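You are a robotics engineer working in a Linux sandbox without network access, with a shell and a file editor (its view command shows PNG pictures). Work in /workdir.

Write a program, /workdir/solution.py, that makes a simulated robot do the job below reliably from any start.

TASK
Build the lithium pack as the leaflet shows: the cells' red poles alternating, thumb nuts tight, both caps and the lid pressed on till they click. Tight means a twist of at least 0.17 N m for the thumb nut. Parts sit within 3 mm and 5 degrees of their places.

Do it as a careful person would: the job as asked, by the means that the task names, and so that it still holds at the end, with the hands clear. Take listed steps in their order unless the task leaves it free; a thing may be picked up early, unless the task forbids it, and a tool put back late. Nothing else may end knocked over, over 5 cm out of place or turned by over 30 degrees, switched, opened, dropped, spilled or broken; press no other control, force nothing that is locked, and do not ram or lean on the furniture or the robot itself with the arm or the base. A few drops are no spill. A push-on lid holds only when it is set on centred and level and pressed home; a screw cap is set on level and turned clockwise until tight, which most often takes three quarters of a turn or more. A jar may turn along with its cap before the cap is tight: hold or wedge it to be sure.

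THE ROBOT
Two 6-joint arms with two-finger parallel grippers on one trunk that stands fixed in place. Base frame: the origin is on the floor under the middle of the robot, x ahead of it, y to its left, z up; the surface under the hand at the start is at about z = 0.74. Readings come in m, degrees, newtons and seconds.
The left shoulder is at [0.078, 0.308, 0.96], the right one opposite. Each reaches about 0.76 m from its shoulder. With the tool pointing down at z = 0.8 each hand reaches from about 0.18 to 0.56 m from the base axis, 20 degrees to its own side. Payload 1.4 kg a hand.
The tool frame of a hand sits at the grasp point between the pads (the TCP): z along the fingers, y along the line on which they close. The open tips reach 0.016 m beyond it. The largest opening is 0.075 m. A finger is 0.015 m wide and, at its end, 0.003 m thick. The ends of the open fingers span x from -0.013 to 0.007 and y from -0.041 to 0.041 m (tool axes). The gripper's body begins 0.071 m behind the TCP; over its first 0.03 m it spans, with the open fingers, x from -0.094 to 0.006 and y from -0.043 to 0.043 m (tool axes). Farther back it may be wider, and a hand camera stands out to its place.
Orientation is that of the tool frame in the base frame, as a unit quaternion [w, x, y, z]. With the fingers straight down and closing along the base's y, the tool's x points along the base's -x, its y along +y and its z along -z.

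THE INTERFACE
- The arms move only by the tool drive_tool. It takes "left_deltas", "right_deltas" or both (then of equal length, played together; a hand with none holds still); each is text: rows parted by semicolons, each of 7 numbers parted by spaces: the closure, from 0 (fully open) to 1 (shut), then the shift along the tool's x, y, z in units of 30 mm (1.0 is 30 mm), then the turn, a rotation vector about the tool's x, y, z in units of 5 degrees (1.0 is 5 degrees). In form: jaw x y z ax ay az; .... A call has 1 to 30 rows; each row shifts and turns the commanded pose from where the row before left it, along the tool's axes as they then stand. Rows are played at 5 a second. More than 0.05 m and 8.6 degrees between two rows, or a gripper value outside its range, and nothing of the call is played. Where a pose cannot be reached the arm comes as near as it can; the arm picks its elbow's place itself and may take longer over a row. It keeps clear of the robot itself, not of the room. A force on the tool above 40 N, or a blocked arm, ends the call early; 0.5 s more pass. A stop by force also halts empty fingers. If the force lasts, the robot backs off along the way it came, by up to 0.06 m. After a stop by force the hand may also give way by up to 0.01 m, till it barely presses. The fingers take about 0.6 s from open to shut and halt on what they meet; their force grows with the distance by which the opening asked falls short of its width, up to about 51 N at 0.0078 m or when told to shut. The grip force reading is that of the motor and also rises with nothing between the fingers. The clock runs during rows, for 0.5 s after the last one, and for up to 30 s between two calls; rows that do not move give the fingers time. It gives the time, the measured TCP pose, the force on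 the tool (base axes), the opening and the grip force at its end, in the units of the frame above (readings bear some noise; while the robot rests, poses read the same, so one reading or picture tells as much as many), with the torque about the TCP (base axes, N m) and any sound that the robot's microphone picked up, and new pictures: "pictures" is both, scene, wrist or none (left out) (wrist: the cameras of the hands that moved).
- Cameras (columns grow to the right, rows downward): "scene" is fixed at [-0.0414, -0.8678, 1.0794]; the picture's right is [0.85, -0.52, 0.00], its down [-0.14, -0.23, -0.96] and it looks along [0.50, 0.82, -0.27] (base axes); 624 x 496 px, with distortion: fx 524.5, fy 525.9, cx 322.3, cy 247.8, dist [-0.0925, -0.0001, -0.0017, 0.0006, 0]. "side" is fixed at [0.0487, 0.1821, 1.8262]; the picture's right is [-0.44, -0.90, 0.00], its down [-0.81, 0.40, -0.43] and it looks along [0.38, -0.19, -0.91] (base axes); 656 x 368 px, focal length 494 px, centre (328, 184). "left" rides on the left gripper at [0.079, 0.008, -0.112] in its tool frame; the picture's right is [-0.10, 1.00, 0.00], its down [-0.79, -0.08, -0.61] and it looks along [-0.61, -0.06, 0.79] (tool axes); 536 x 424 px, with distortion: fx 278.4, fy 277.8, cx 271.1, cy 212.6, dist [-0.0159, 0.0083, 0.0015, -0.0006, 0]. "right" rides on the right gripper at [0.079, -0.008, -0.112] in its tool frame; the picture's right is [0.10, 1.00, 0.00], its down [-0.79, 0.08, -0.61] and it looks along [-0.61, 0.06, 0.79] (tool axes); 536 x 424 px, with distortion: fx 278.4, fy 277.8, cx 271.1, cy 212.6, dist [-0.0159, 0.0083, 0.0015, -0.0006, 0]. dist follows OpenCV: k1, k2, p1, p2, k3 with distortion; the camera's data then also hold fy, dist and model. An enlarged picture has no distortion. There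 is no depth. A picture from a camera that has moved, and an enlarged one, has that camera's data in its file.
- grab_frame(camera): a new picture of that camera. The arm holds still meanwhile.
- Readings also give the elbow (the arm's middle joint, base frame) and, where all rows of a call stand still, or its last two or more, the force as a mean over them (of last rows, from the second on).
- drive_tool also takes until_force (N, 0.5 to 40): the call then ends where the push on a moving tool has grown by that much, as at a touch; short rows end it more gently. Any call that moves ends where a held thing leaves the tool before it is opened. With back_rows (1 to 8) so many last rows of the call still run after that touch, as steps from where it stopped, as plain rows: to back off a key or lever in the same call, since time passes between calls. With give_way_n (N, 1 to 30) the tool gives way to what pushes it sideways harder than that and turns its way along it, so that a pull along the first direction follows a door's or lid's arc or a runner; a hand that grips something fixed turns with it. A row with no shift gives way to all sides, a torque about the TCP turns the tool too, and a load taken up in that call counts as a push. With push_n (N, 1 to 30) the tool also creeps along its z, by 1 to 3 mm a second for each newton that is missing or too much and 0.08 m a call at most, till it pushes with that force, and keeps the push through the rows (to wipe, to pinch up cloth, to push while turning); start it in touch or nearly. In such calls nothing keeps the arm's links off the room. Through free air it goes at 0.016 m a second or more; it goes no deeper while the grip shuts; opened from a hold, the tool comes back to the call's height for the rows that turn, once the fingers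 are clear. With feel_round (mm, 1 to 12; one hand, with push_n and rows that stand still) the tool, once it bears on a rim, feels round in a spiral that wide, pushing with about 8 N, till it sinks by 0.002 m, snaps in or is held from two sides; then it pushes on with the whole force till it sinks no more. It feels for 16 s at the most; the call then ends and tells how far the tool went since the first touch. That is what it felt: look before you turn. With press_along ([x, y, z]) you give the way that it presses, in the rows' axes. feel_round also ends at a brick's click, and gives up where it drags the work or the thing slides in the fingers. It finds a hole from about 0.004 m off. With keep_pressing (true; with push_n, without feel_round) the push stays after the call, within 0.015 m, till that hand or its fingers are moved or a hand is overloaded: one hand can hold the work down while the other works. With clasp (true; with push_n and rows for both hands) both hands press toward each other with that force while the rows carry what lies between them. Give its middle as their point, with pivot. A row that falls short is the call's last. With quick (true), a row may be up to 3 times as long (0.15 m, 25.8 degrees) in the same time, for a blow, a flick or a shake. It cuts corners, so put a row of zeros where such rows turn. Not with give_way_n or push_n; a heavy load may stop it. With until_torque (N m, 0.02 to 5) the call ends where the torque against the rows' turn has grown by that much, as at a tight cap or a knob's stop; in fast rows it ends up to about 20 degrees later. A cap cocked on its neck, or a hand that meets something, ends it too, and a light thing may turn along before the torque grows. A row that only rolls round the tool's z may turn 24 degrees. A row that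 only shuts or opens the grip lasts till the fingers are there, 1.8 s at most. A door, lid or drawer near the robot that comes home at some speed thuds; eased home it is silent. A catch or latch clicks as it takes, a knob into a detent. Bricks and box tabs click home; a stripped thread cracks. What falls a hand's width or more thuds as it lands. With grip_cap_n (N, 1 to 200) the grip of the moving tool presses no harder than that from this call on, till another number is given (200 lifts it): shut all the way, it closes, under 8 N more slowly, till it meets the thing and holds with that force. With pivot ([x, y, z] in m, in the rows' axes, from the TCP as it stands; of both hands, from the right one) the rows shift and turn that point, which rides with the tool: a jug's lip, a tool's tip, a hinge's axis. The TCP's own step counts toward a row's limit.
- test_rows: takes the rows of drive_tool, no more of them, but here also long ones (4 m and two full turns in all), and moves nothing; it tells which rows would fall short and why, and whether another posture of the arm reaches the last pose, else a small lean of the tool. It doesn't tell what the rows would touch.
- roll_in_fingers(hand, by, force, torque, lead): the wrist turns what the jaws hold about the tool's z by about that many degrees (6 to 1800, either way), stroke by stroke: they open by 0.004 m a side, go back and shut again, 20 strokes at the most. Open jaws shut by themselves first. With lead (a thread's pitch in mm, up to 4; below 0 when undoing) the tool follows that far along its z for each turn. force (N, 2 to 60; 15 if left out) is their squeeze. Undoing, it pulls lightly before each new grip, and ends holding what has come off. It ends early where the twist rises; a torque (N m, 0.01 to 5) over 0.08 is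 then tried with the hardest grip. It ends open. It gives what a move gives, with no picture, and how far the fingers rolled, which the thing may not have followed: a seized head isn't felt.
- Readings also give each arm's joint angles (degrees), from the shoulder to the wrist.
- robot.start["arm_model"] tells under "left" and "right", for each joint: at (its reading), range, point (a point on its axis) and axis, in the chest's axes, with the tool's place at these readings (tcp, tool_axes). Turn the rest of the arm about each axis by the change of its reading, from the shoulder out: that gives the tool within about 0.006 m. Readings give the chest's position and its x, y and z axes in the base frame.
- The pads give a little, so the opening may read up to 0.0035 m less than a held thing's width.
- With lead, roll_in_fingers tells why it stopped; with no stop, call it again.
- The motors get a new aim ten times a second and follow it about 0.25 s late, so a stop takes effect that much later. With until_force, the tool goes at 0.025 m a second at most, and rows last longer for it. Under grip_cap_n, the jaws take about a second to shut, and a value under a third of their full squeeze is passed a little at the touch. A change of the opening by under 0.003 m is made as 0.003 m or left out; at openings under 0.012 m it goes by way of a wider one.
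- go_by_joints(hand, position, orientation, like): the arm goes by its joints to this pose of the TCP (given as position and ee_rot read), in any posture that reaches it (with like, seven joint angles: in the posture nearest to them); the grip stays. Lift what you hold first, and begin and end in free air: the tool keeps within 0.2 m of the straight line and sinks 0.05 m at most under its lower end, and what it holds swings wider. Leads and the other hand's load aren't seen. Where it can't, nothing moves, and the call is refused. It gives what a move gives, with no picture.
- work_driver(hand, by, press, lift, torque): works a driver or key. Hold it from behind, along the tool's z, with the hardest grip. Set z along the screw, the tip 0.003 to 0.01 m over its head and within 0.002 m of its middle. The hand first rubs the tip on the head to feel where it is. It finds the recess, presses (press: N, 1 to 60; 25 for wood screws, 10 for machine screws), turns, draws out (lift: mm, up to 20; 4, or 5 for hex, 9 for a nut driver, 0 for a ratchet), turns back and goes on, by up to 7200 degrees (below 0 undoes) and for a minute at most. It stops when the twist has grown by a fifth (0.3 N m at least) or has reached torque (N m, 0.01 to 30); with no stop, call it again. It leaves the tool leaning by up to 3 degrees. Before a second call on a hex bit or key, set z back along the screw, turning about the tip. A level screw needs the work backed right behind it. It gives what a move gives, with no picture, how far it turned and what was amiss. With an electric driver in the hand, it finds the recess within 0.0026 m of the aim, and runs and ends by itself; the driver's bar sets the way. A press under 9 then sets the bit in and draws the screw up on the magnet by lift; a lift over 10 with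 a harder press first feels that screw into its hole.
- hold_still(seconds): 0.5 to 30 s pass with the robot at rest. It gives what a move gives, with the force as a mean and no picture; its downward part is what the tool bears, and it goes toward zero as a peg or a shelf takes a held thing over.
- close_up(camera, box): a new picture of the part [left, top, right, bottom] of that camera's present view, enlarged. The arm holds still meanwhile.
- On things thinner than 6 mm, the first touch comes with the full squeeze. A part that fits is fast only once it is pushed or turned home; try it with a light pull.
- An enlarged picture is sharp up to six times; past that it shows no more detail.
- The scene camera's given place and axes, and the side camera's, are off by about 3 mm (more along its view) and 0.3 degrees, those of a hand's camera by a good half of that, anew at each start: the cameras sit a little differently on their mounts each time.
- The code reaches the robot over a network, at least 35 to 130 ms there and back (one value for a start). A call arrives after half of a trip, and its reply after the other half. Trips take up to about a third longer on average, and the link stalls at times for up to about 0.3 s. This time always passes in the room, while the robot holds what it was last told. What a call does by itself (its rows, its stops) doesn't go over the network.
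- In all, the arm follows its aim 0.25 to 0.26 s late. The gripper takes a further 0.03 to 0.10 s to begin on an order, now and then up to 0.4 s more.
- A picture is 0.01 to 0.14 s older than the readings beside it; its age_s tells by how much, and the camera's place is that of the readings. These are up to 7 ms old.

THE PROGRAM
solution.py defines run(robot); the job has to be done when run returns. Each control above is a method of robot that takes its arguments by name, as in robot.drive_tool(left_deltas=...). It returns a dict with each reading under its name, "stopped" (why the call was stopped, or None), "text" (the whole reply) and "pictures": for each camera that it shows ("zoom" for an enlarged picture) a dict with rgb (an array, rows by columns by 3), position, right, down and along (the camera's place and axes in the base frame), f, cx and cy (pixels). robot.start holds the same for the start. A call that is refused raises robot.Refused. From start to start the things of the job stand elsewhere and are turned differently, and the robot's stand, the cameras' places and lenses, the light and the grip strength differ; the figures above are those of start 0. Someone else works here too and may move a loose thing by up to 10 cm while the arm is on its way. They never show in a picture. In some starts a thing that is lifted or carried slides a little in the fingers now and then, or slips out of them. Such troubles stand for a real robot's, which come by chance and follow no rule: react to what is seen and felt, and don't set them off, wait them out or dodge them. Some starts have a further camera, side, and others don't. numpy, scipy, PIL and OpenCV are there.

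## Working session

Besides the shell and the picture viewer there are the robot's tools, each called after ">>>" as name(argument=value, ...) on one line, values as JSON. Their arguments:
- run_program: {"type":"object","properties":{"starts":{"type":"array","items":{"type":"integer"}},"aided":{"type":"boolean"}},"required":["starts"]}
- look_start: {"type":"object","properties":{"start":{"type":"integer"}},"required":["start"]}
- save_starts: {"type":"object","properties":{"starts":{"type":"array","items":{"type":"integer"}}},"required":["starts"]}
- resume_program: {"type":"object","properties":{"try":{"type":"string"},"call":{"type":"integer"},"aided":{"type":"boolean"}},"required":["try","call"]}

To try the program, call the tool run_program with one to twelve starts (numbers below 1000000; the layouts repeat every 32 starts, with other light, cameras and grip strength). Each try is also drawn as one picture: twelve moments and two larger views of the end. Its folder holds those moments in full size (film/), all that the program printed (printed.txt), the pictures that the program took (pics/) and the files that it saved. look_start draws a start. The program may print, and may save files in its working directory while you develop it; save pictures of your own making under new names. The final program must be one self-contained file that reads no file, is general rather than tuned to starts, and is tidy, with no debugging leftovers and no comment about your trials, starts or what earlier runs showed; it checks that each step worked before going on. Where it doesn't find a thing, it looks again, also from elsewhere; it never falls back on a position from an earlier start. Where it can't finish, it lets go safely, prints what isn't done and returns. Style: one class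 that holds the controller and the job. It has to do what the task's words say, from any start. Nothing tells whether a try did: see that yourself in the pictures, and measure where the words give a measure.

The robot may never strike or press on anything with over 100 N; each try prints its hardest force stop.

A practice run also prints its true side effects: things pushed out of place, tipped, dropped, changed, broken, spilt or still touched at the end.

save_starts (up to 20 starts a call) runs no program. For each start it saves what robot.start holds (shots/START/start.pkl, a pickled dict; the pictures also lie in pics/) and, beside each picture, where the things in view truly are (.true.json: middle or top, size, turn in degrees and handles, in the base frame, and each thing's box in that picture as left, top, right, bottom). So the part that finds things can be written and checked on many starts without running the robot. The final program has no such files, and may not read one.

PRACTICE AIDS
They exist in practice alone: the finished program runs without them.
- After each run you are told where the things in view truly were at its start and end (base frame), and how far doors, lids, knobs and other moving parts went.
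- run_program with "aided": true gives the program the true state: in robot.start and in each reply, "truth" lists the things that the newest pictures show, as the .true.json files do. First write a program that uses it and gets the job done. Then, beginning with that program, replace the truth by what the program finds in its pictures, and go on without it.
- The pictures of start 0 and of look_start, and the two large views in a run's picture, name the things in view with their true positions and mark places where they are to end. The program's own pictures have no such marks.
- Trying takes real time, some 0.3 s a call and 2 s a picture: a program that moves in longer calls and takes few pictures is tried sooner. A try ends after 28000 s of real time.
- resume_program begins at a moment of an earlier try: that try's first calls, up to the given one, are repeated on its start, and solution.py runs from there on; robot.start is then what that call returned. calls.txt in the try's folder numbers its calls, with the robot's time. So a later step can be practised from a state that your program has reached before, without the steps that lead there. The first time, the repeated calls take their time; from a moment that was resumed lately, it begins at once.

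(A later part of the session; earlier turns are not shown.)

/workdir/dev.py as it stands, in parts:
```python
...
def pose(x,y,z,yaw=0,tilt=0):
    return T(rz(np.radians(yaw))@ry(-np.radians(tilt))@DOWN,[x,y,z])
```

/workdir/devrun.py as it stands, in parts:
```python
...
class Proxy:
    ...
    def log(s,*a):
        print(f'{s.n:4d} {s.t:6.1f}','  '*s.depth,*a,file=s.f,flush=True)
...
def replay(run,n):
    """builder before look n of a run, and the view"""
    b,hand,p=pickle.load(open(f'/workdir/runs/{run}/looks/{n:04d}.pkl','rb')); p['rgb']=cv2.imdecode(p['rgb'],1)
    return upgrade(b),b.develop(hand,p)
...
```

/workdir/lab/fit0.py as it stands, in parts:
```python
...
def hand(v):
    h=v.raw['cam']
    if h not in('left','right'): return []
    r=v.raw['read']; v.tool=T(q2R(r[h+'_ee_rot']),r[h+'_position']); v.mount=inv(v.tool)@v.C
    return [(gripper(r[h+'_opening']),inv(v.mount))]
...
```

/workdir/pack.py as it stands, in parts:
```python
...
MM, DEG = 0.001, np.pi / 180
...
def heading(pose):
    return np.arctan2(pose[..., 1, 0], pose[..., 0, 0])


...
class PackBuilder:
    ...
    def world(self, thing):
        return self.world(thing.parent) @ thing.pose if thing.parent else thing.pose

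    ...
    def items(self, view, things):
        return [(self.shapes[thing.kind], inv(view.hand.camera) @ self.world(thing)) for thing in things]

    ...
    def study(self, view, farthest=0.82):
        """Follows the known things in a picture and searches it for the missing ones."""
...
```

View /workdir/tmp/a.png

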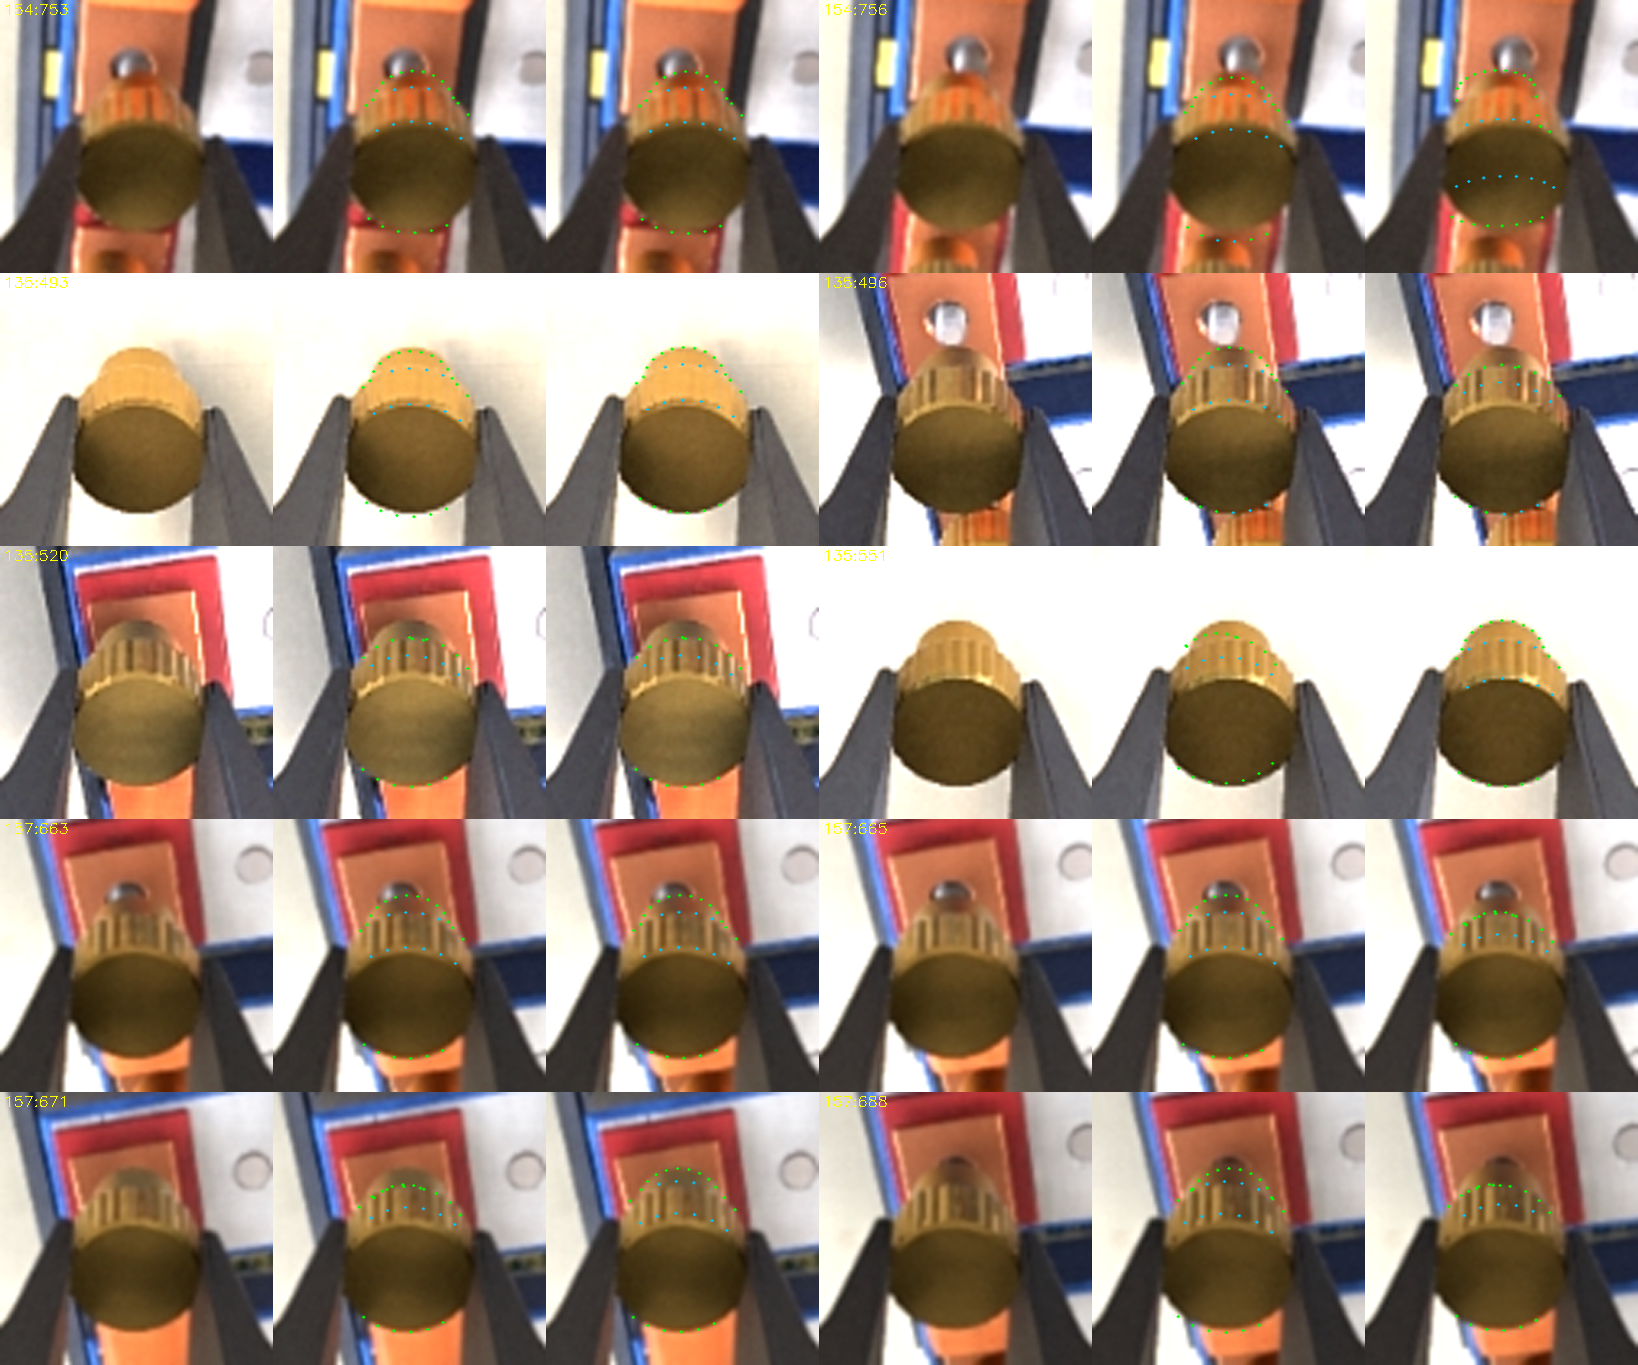

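```bash
cd /workdir && for r in runs/02[48]_* runs/03[5-9]_* runs/041_*; do [ -f $r/log.txt ] && python3 ev.py ${r#runs/} 2>/dev/null | grep "slide \[" | grep "nut\|cap" | sed "s/^/${r#runs/} /"; done > tmp/slides.txt; wc -l tmp/slides.txt; cut -c1-120 tmp/slides.txt; ls -d runs/*/looks | wc -l; grep -n "def free_motions" -A14 pack.py
```

```text
30 tmp/slides.txt
024_start0 840 [take r nut 18 t20] slide [-2.0, 0.0, -3.4, -0.0, -0.4, 0.0]
024_start5 827 [take r nut 18 t30] slide [2.4, -0.1, 0.4, 0.2, 0.1, -0.1]
024_start6 580 [take r nut 16 t20] slide [-0.6, -0.0, -2.4, 0.1, 0.4, -0.0]
024_start6 625 [take l nut 16 t0] slide [-1.9, -0.2, 5.4, 0.5, 0.0, -0.0]
024_start7 441 [take r nut 14 t0] slide [3.1, -0.0, 3.9, -0.1, 1.1, -0.0]
028_start10 460 [insert r nut 18 t0] slide [1.5, -1.0, 0.5, -2.6, -10.5, 0.4]
028_start10 466 [insert r nut 18 t0] slide [0.0, 0.4, -0.4, 1.1, -1.0, -0.0]
028_start14 550 [take l nut 13 t0] slide [-0.1, 0.2, -2.5, -0.2, -0.1, 0.0]
028_start15 829 [take r nut 17 t30] slide [3.4, -0.1, 3.5, 0.2, 0.2, -0.1]
028_start9 1024 [take r nut 18 t0] slide [0.3, 0.0, -3.0, -0.0, 0.2, 0.0]
035_start19 993 [take r black cap 20 t0] slide [-0.4, -0.0, -2.5, 0.0, -0.0, 0.0]
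035_start22 1278 [take l red cap 19 t10] slide [-2.5, -0.3, 2.8, 0.0, -0.2, -0.0]
036_start25 925 [take r nut 18 t0] slide [-0.3, -0.1, -2.3, 0.0, 0.2, -0.0]
036_start27 537 [take l nut 13 t0] slide [-0.9, 0.1, -3.3, -0.0, -0.5, 0.0]
039_start65 435 [take l nut 15 t0] slide [0.3, -0.1, 2.6, 0.0, 0.1, -0.0]
039_start65 784 [take r nut 16 t0] slide [-0.1, -0.0, 2.3, 0.0, -0.3, 0.0]
039_start67 727 [take r nut 18 t0] slide [0.4, 0.0, -3.6, -0.0, 0.3, 0.0]
039_start73 649 [take r nut 17 t0] slide [-1.4, -0.0, -3.6, 0.0, -0.6, 0.0]
039_start82 546 [take l nut 18 t0] slide [1.4, 0.0, -2.3, 0.0, 0.2, -0.0]
039_start82 755 [take r nut 16 t0] slide [0.1, -0.0, -2.9, 0.0, 0.3, -0.0]
041_start135 496 [insert r nut 14 t0] slide [3.8, -1.0, -0.9, -3.1, -14.5, 0.8]
041_start135 523 [insert r nut 14 t0] slide [2.6, -2.3, 1.4, -2.2, -13.5, 0.6]
041_start135 551 [set_down r nut 14 t0] slide [-2.3, 0.2, 1.7, 0.6, 2.4, 0.0]
041_start153 966 [take r red cap 19 t0] slide [-0.5, -0.0, -3.9, 0.0, -0.0, 0.0]
041_start154 756 [insert r nut 14 t0] slide [-16.3, 1.3, 14.5, 4.8, 29.8, -3.4]
041_start157 665 [insert r nut 15 t0] slide [2.3, -0.1, 1.4, 0.4, -12.1, 0.3]
041_start157 671 [insert r nut 15 t0] slide [3.0, -0.7, -2.2, -0.5, -3.3, 0.0]
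041_start157 688 [insert r nut 15 t0] slide [3.0, 0.4, 1.5, 3.2, -13.4, 0.1]
041_start157 692 [insert r nut 15 t0] slide [5.5, -1.1, -4.8, -1.1, -3.6, 0.1]
041_start158 755 [take r nut 18 t0] slide [0.7, -0.1, -2.8, 0.0, 0.3, -0.0]
83
326:def free_motions(kind, spread):
327-    """A covariance without a round kind's turn about its own axis, which makes no difference."""
328-    free = np.r_[np.ones(5), kind not in ROUND]
329-    return spread * np.outer(free, free)
330-
331-
332-def hand_balls(opening):
333-    """The hand as balls in the tool frame, like the camera's SIGHT: rows of centre and radius."""
334-    half, balls = opening / MM / 2, []
335-    for z, back, thick in ((14, -7, 3.5), (8, -12, 4), (0, -19, 5), (-10, -28, 7), (-22, -39, 12), (-36, -52, 17), (-52, -68, 24)):
336-        for x in np.linspace(6 - thick / 2, back + thick / 2, 3 if z > -5 else 4):
337-            balls += [(x, side * (half + thick / 2), z, thick / 2) for side in (-1, 1)]
338-    balls += [(x, side * (half + out + more), z, radius) for x, out, z, radius in ((-72, 8, -50, 7), (-88, 10, -55, 6))
339-              for side in (-1, 1) for more in (0, 11)]
340-    wide = max(half + 12, 32)
```

```bash
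cd /workdir && cat > t100.py <<'E'
import glob,re,numpy as np,collections
np.set_printoptions(precision=1,suppress=True,linewidth=200)
S=collections.defaultdict(list)
for f in sorted(glob.glob('runs/03[5-9]_start*/log.txt')+glob.glob('runs/04*_start*/log.txt')):
    L=open(f).read().split('\n')
    for i,l in enumerate(L):
        if 'LANDED' in l:
            kind=l.split('LANDED ')[1].split(' [')[0]; land=np.array(l.split('[')[1].split(']')[0].split(),float)
            fin=np.nan; F=np.nan
            if l.endswith(' in'):
                g=[m for m in L[i+1:i+4] if 'glide miss' in m]
                if g: fin=float(g[0].split('[')[1].split(']')[0].split()[2])-3; F=float(g[0].split('F [')[1].split(']')[0].split()[2])
            S[kind].append((land[2],l.endswith(' in'),fin,F,f[5:17].strip('/l')+':'+l.split()[0],np.hypot(*land[:2])))
for k,v in S.items():
    a=np.array([r[0] for r in v if r[1]]); print(k,'in',len(a),np.percentile(a,[0,5,50,95]),np.sort(a)[-6:],' RIM',np.sort([r[0] for r in v if not r[1]]))
    w=sorted([r for r in v if r[1] and np.isfinite(r[2])],key=lambda r:-r[2]); print('    final median %.1f'%np.median([r[2] for r in w]),[(round(r[2],1),r[3],r[4]) for r in w[:4]])
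E
python3 t100.py; grep -n '"case":' -A12 src/30_shapes.py | head -40; grep -n "def case_solids\|def case" -A16 src/30_shapes.py | head -40
```

```text
spacer in 119 [47.3 48.4 50.7 55. ] [55.2 55.2 55.5 56.4 59.3 59.7]  RIM [61.7 61.7 61.7 61.8 61.8 61.8 61.8 61.9 61.9 61.9 61.9 61.9 62.  62.  62.  62.  62.  62.  62.  62.  62.  62.1 62.1 62.1 62.1 62.1 62.1 62.1 62.1 62.1 62.1 62.1 62.1 62.1 62.1 62.1 62.1 62.1 62.1
 62.1 62.2 62.2 62.2 62.2 62.2 62.2 62.2 62.2 62.2 62.2 62.2 62.2 62.2 62.3 62.3 62.3 62.3 62.3 62.3 62.3 62.3 62.3 62.4 62.4 62.4 62.5 62.5 62.5 62.5 62.5 62.5 62.6 62.6 62.6 62.6 62.6 62.6 62.6
 62.7 62.7 62.8 62.8 62.9 62.9 62.9 62.9 62.9 62.9 63.  63.  63.  63.  63.  63.  63.  63.1 63.1 63.1 63.1 63.2 63.2 63.2 63.2 63.3 63.3 63.3 63.5 63.5 63.6 63.6 63.7 63.9 63.9 64.2 67.  67.3 67.3
 67.5 67.5 67.5 67.6 67.7 67.9 68.4]
    final median 0.0 [(56.6, 27.2, '041_start155:120'), (37.8, 18.9, '041_start155:202'), (6.8, 6.9, '035_start18:167'), (4.1, 2.6, '041_start128:141')]
cell in 152 [47.4 49.  51.  54. ] [54.2 54.4 54.8 54.8 56.  57.7]  RIM []
    final median 0.0 [(4.0, -5.2, '039_start80:256'), (3.4, -2.2, '036_start30:225'), (3.3, -5.5, '035_start21:189'), (3.1, -2.0, '035_start16:257')]
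bar in 111 [-1.5 -1.3 -0.6  1.4] [1.6 1.7 2.2 2.7 2.8 3.3]  RIM [8.6 8.6 8.9 9.  9.4]
    final median -0.4 [(2.7, 0.6, '036_start28:436'), (2.5, 3.0, '041_start156:433'), (2.4, 0.1, '036_start26:338'), (1.6, -0.3, '036_start25:439')]
nut in 222 [-0.4  1.7  2.5  3.6] [3.8 3.8 3.9 3.9 4.  4.3]  RIM [ 4.8  5.8  6.3  6.3  6.4  6.5  6.5  6.5  6.6  6.8  6.9  6.9  6.9  6.9  7.   7.   7.   7.   7.1  7.1  7.1  7.1  7.1  7.1  7.1  7.2  7.2  7.3  7.3  7.3  7.3  7.3  7.3  7.4  7.4  7.4  7.5  7.5  7.5
  7.5  7.6  7.6  7.6  7.6  7.7  7.7  7.7  7.7  7.7  7.7  7.7  7.8  7.8  7.8  7.8  7.9  7.9  8.   8.2  8.3  8.4  8.5  9.2 10.6]
    final median 2.6 [(4.1, 3.7, '039_start68:640'), (4.0, 0.8, '036_start24:800'), (3.9, 4.5, '039_start68:737'), (3.9, 4.5, '039_start68:845')]
red cap in 36 [0.2 0.4 1.2 2.4] [2.2 2.3 2.4 2.4 2.5 4.4]  RIM [ 9.4 10.1 10.5 11.  12.2 12.6 12.8 13.1 13.1]
    final median 1.4 [(4.6, 6.2, '035_start22:1284'), (2.7, 1.9, '035_start16:863'), (2.5, 2.5, '035_start23:858'), (2.5, -0.1, '041_start128:998')]
black cap in 33 [-0.5  0.   1.1  1.7] [1.5 1.6 1.6 1.7 1.7 1.9]  RIM [ 8.9  9.3  9.3  9.4  9.5  9.6  9.7  9.7 11.6]
    final median 1.2 [(2.0, 2.6, '035_start19:1002'), (2.0, 0.0, '036_start24:1028'), (1.7, 2.3, '039_start76:960'), (1.7, 1.7, '041_start153:1015')]
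lid in 33 [0.9 1.1 1.9 3.2] [2.5 2.7 2.8 3.1 3.3 3.6]  RIM [ 7.7  9.7  9.9 10.2 10.6]
    final median 2.0 [(3.8, 3.0, '041_start158:985'), (3.3, -0.2, '041_start152:1081'), (3.0, -0.1, '041_start159:1086'), (2.6, -0.2, '039_start68:1003')]
107:    "case": case_solids(),
108-    "cell": cell_solids(),
109-    "rack": [block(168, 100, 0.5, 8, "brown")] + [block(6, 96, 8, 20, "brown", x + dx) for x in (-55, 0, 55) for dx in (-10, 10)],
110-    "lid": [block(79.4, 14.4, 87.3, 111, "green")],
111-    "tipped lid": [block(79.4, 23.7, 46.3, 60.7, "green", 0, 99), block(189, 15.6, 107, 107.4, "green", 0, 11)],
112-    "spacer": spacer_solids(),
113-    "bar": [block(72.4, 20.3, 0.5, 2, "brown"), block(17, 20.5, 2, 12.5, "orange"), block(17, 20.5, 12.5, 14, "orange", taper=1.5)]
114-    + [drum(7, 2, 2.05, "table", x, sides=16) for x in (-25, 25)],
115-    "nut": [drum(15, 1, 13, "yellow"), drum(21.5, 13, 24, "yellow")],
116-    "red cap": cap_solids("red"),
117-    "black cap": cap_solids("dark"),
118-    "body": [block(330, 900, 785, 836, "dark")],
119-}
--
121:SIGNS = {"case": ("dark", (0, 0, 40), 50), "cell": ("red", (0, -24.5, 102.5), 14), "rack": ("yellow", (0, 0, 50), 50),
122-         "lid": ("green", (0, 0, 100), 22), "spacer": ("yellow", (0, 0, 35), 30), "bar": ("orange", (0, 0, 10), 10),
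123-         "nut": ("yellow", (0, 0, 16), 11), "red cap": ("red", (0, 0, 12), 11), "black cap": ("dark", (0, 0, 12), 11),
124-         "tipped lid": ("green", (0, 99, 54), 22)}
125-LOST_SIGNS = SIGNS | {"cell": ("blue", (0, 0, 50), 40), "bar": ("orange brown", (0, 0, 7), 16)}
126-# What stands in the way of a hand: boxes of length, width, foot, top, x and y.
127-BOXES = {
128:    "case": [(203, 12, 0, 68, 0, y) for y in (-46.5, 46.5)] + [(8, 105, 0, 68, x, 0) for x in (-97.5, 97.5)],
129-    "cell": [(36, 80, 0, 104, 0, 0)] + [(6, 6, 104, 115, 0, y) for y in (-25, 25)],
130-    "rack": [(168, 100, 0, 20, 0, 0)],
131-    "lid": [(205, 107, 0, 87, 0, 0), (80, 14, 87, 111, 0, 0)],
132-    "tipped lid": [(205, 87, 0, 107, 0, 43.5), (80, 24, 46, 61, 0, 99)],
133-    "spacer": [(12, 88, 0, 62, 0, 0)],
134-    "bar": [(72, 20, 0, 2, 0, 0), (17, 20, 2, 14, 0, 0)],
135-    "nut": [(20, 20, 0, 24, 0, 0)],
136-    "red cap": [(20, 20, 0, 22, 0, 0)],
137-    "black cap": [(20, 20, 0, 22, 0, 0)],
138-    "pack": [(203, 105, 0, 68, 0, 0), (186, 80, 68, 135, 0, 0)],
139-    "body": [(340, 920, 530, 856, 0, 0), (120, 120, 700, 1700, 0, 0)] + [(120, 120, 800, 1400, 60, y) for y in (-300, 300)],
140-}
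--
142:DECKS = {"rack": 10, "cell": 105, "lid": 87, "case": 66}
143-ROUND = ("nut", "red cap", "black cap")
144-SMALL = ROUND + ("bar",)
145-TOPPLING = SMALL + ("spacer", "cell", "lid")
146-
61:def case_solids():
62-    solids = [block(188, 90, 4, 5, "dark")]
63-    for side in (-1, 1):
64-        for dx, dy, x, y in ((195.2, 4, 0, side * 46.6), (4, 89.2, side * 95.6, 0)):
65-            solids += [block(dx, dy, 1.2, 67, "dark", x, y), block(dx, dy, 67, 68, "dark", x, y, taper=1)]
66-        solids += [block(203, 3.9, 54, 57.5, "dark", 0, side * 50.55), block(3.9, 97.2, 54, 57.5, "dark", side * 99.55)]
67-        for x in BAYS:
68-            solids += [block(37, 4.1, 3, 66.7, "dark", x, side * 42.55), block(37, 4.1, 66.7, 68, "dark", x, side * 42.55, 1.3)]
69-    for k, x in enumerate(BAYS):
70-        solids += [block(30, 0.5, 17.7, 45.7, ("red", "dark")[k % 2], x, -48.85), block(16.6, 0.1, 29.7, 33.7, "white", x, -49.15)]
71-        solids += [block(4, 0.1, 23.4, 40, "white", x, -49.16)] * (k % 2 == 0)
72-    return solids
73-
74-
75-def cell_solids():
76-    solids = [block(36, 80, 1.5, 100, "blue"), block(32, 75.6, 100, 100.5, "white")]
77-    for side, paint in ((-1, "red"), (1, "dark")):
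```

```bash
cd /workdir && cat > t101.py <<'E'
from off import *
from devrun import *
for n in (724,734,739):
    b,v=replay('041_start154',n); p=b.case.pose.copy(); t=[t for t in b.things if t.name=='nut 14'][0]; q=(inv(b.case.pose)@b.world(t))[:3,3]/MM
    b.study(v); print(n,'case moved',(b.case.pose-p)[:3,3]/MM,(heading(b.case.pose)-heading(p))/DEG,q,(inv(b.case.pose)@b.world(t))[:3,3]/MM, 'joints',v.hand.joints/DEG)
import glob
rows=[]
for f in sorted(glob.glob('runs/03[5-9]_start*/log.txt')+glob.glob('runs/04*_start*/log.txt')):
    L=open(f).read().split('\n')
    for i,l in enumerate(L):
        if ' insert [' in l and 'nut' in l:
            cost=float(l.split('cost ')[1].split()[0]); s=np.array(l.split('(')[-1].strip(')').split(','),float)
            sw=[]
            for m in L[i+1:i+200]:
                if ' fill ' in m: break
                if ' swing ' in m: sw.append(np.array(m.split('nut [')[1].split(']')[0].split(),float)[:2]-s)
            if len(sw)>1: rows.append((norm(sw[1]),norm(sw[0]),cost,f[5:17],l.split()[0],l.split('[')[1].split()[0]))
rows.sort(reverse=True)
for r in rows[:12]: print('%.1f %.1f'%r[:2],*r[2:])
print(np.percentile([r[0] for r in rows],[50,90,95]),np.percentile([r[2] for r in rows],[50,75,90,95,100]))
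E
python3 t101.py
```

```text
724 case moved [-0.  0.  0.] -0.005603237766848332 [ 26.2  24.8 124.7] [ 26.   25.  123.8] joints [-43.3  49.9 -37.9 -13.7  -4.1  66.9]
734 case moved [-0. -0.  0.] 0.0003150263220529997 [ 28.5  30.2 115.4] [ 27.   25.1 117.5] joints [ 40.5  36.3 -20.8 -17.2   1.9  20.1]
739 case moved [-0. -0.  0.] -0.0017066491731209013 [ 27.   25.1 117.5] [ 26.8  24.9 117.3] joints [ 41.5  36.3 -16.6 -21.8   1.3  19.1]
6.3 1.1 9.5 041_start154 717 left
4.8 1.9 0.0 036_start27/ 830 right
4.0 4.3 3.6 039_start65/ 784 right
3.3 2.1 0.5 035_start22/ 888 left
3.0 3.4 0.0 036_start31/ 600 left
3.0 1.9 0.0 035_start19/ 391 left
3.0 3.1 0.7 036_start31/ 954 left
2.8 2.4 0.0 039_start93/ 848 right
2.8 2.5 0.0 039_start73/ 839 right
2.8 1.6 2.3 035_start22/ 789 right
2.8 2.5 0.2 039_start93/ 1054 right
2.7 2.8 0.4 041_start128 782 right
[1.3 2.3 2.7] [ 0.   0.4  2.2  4.4 10.9]
```

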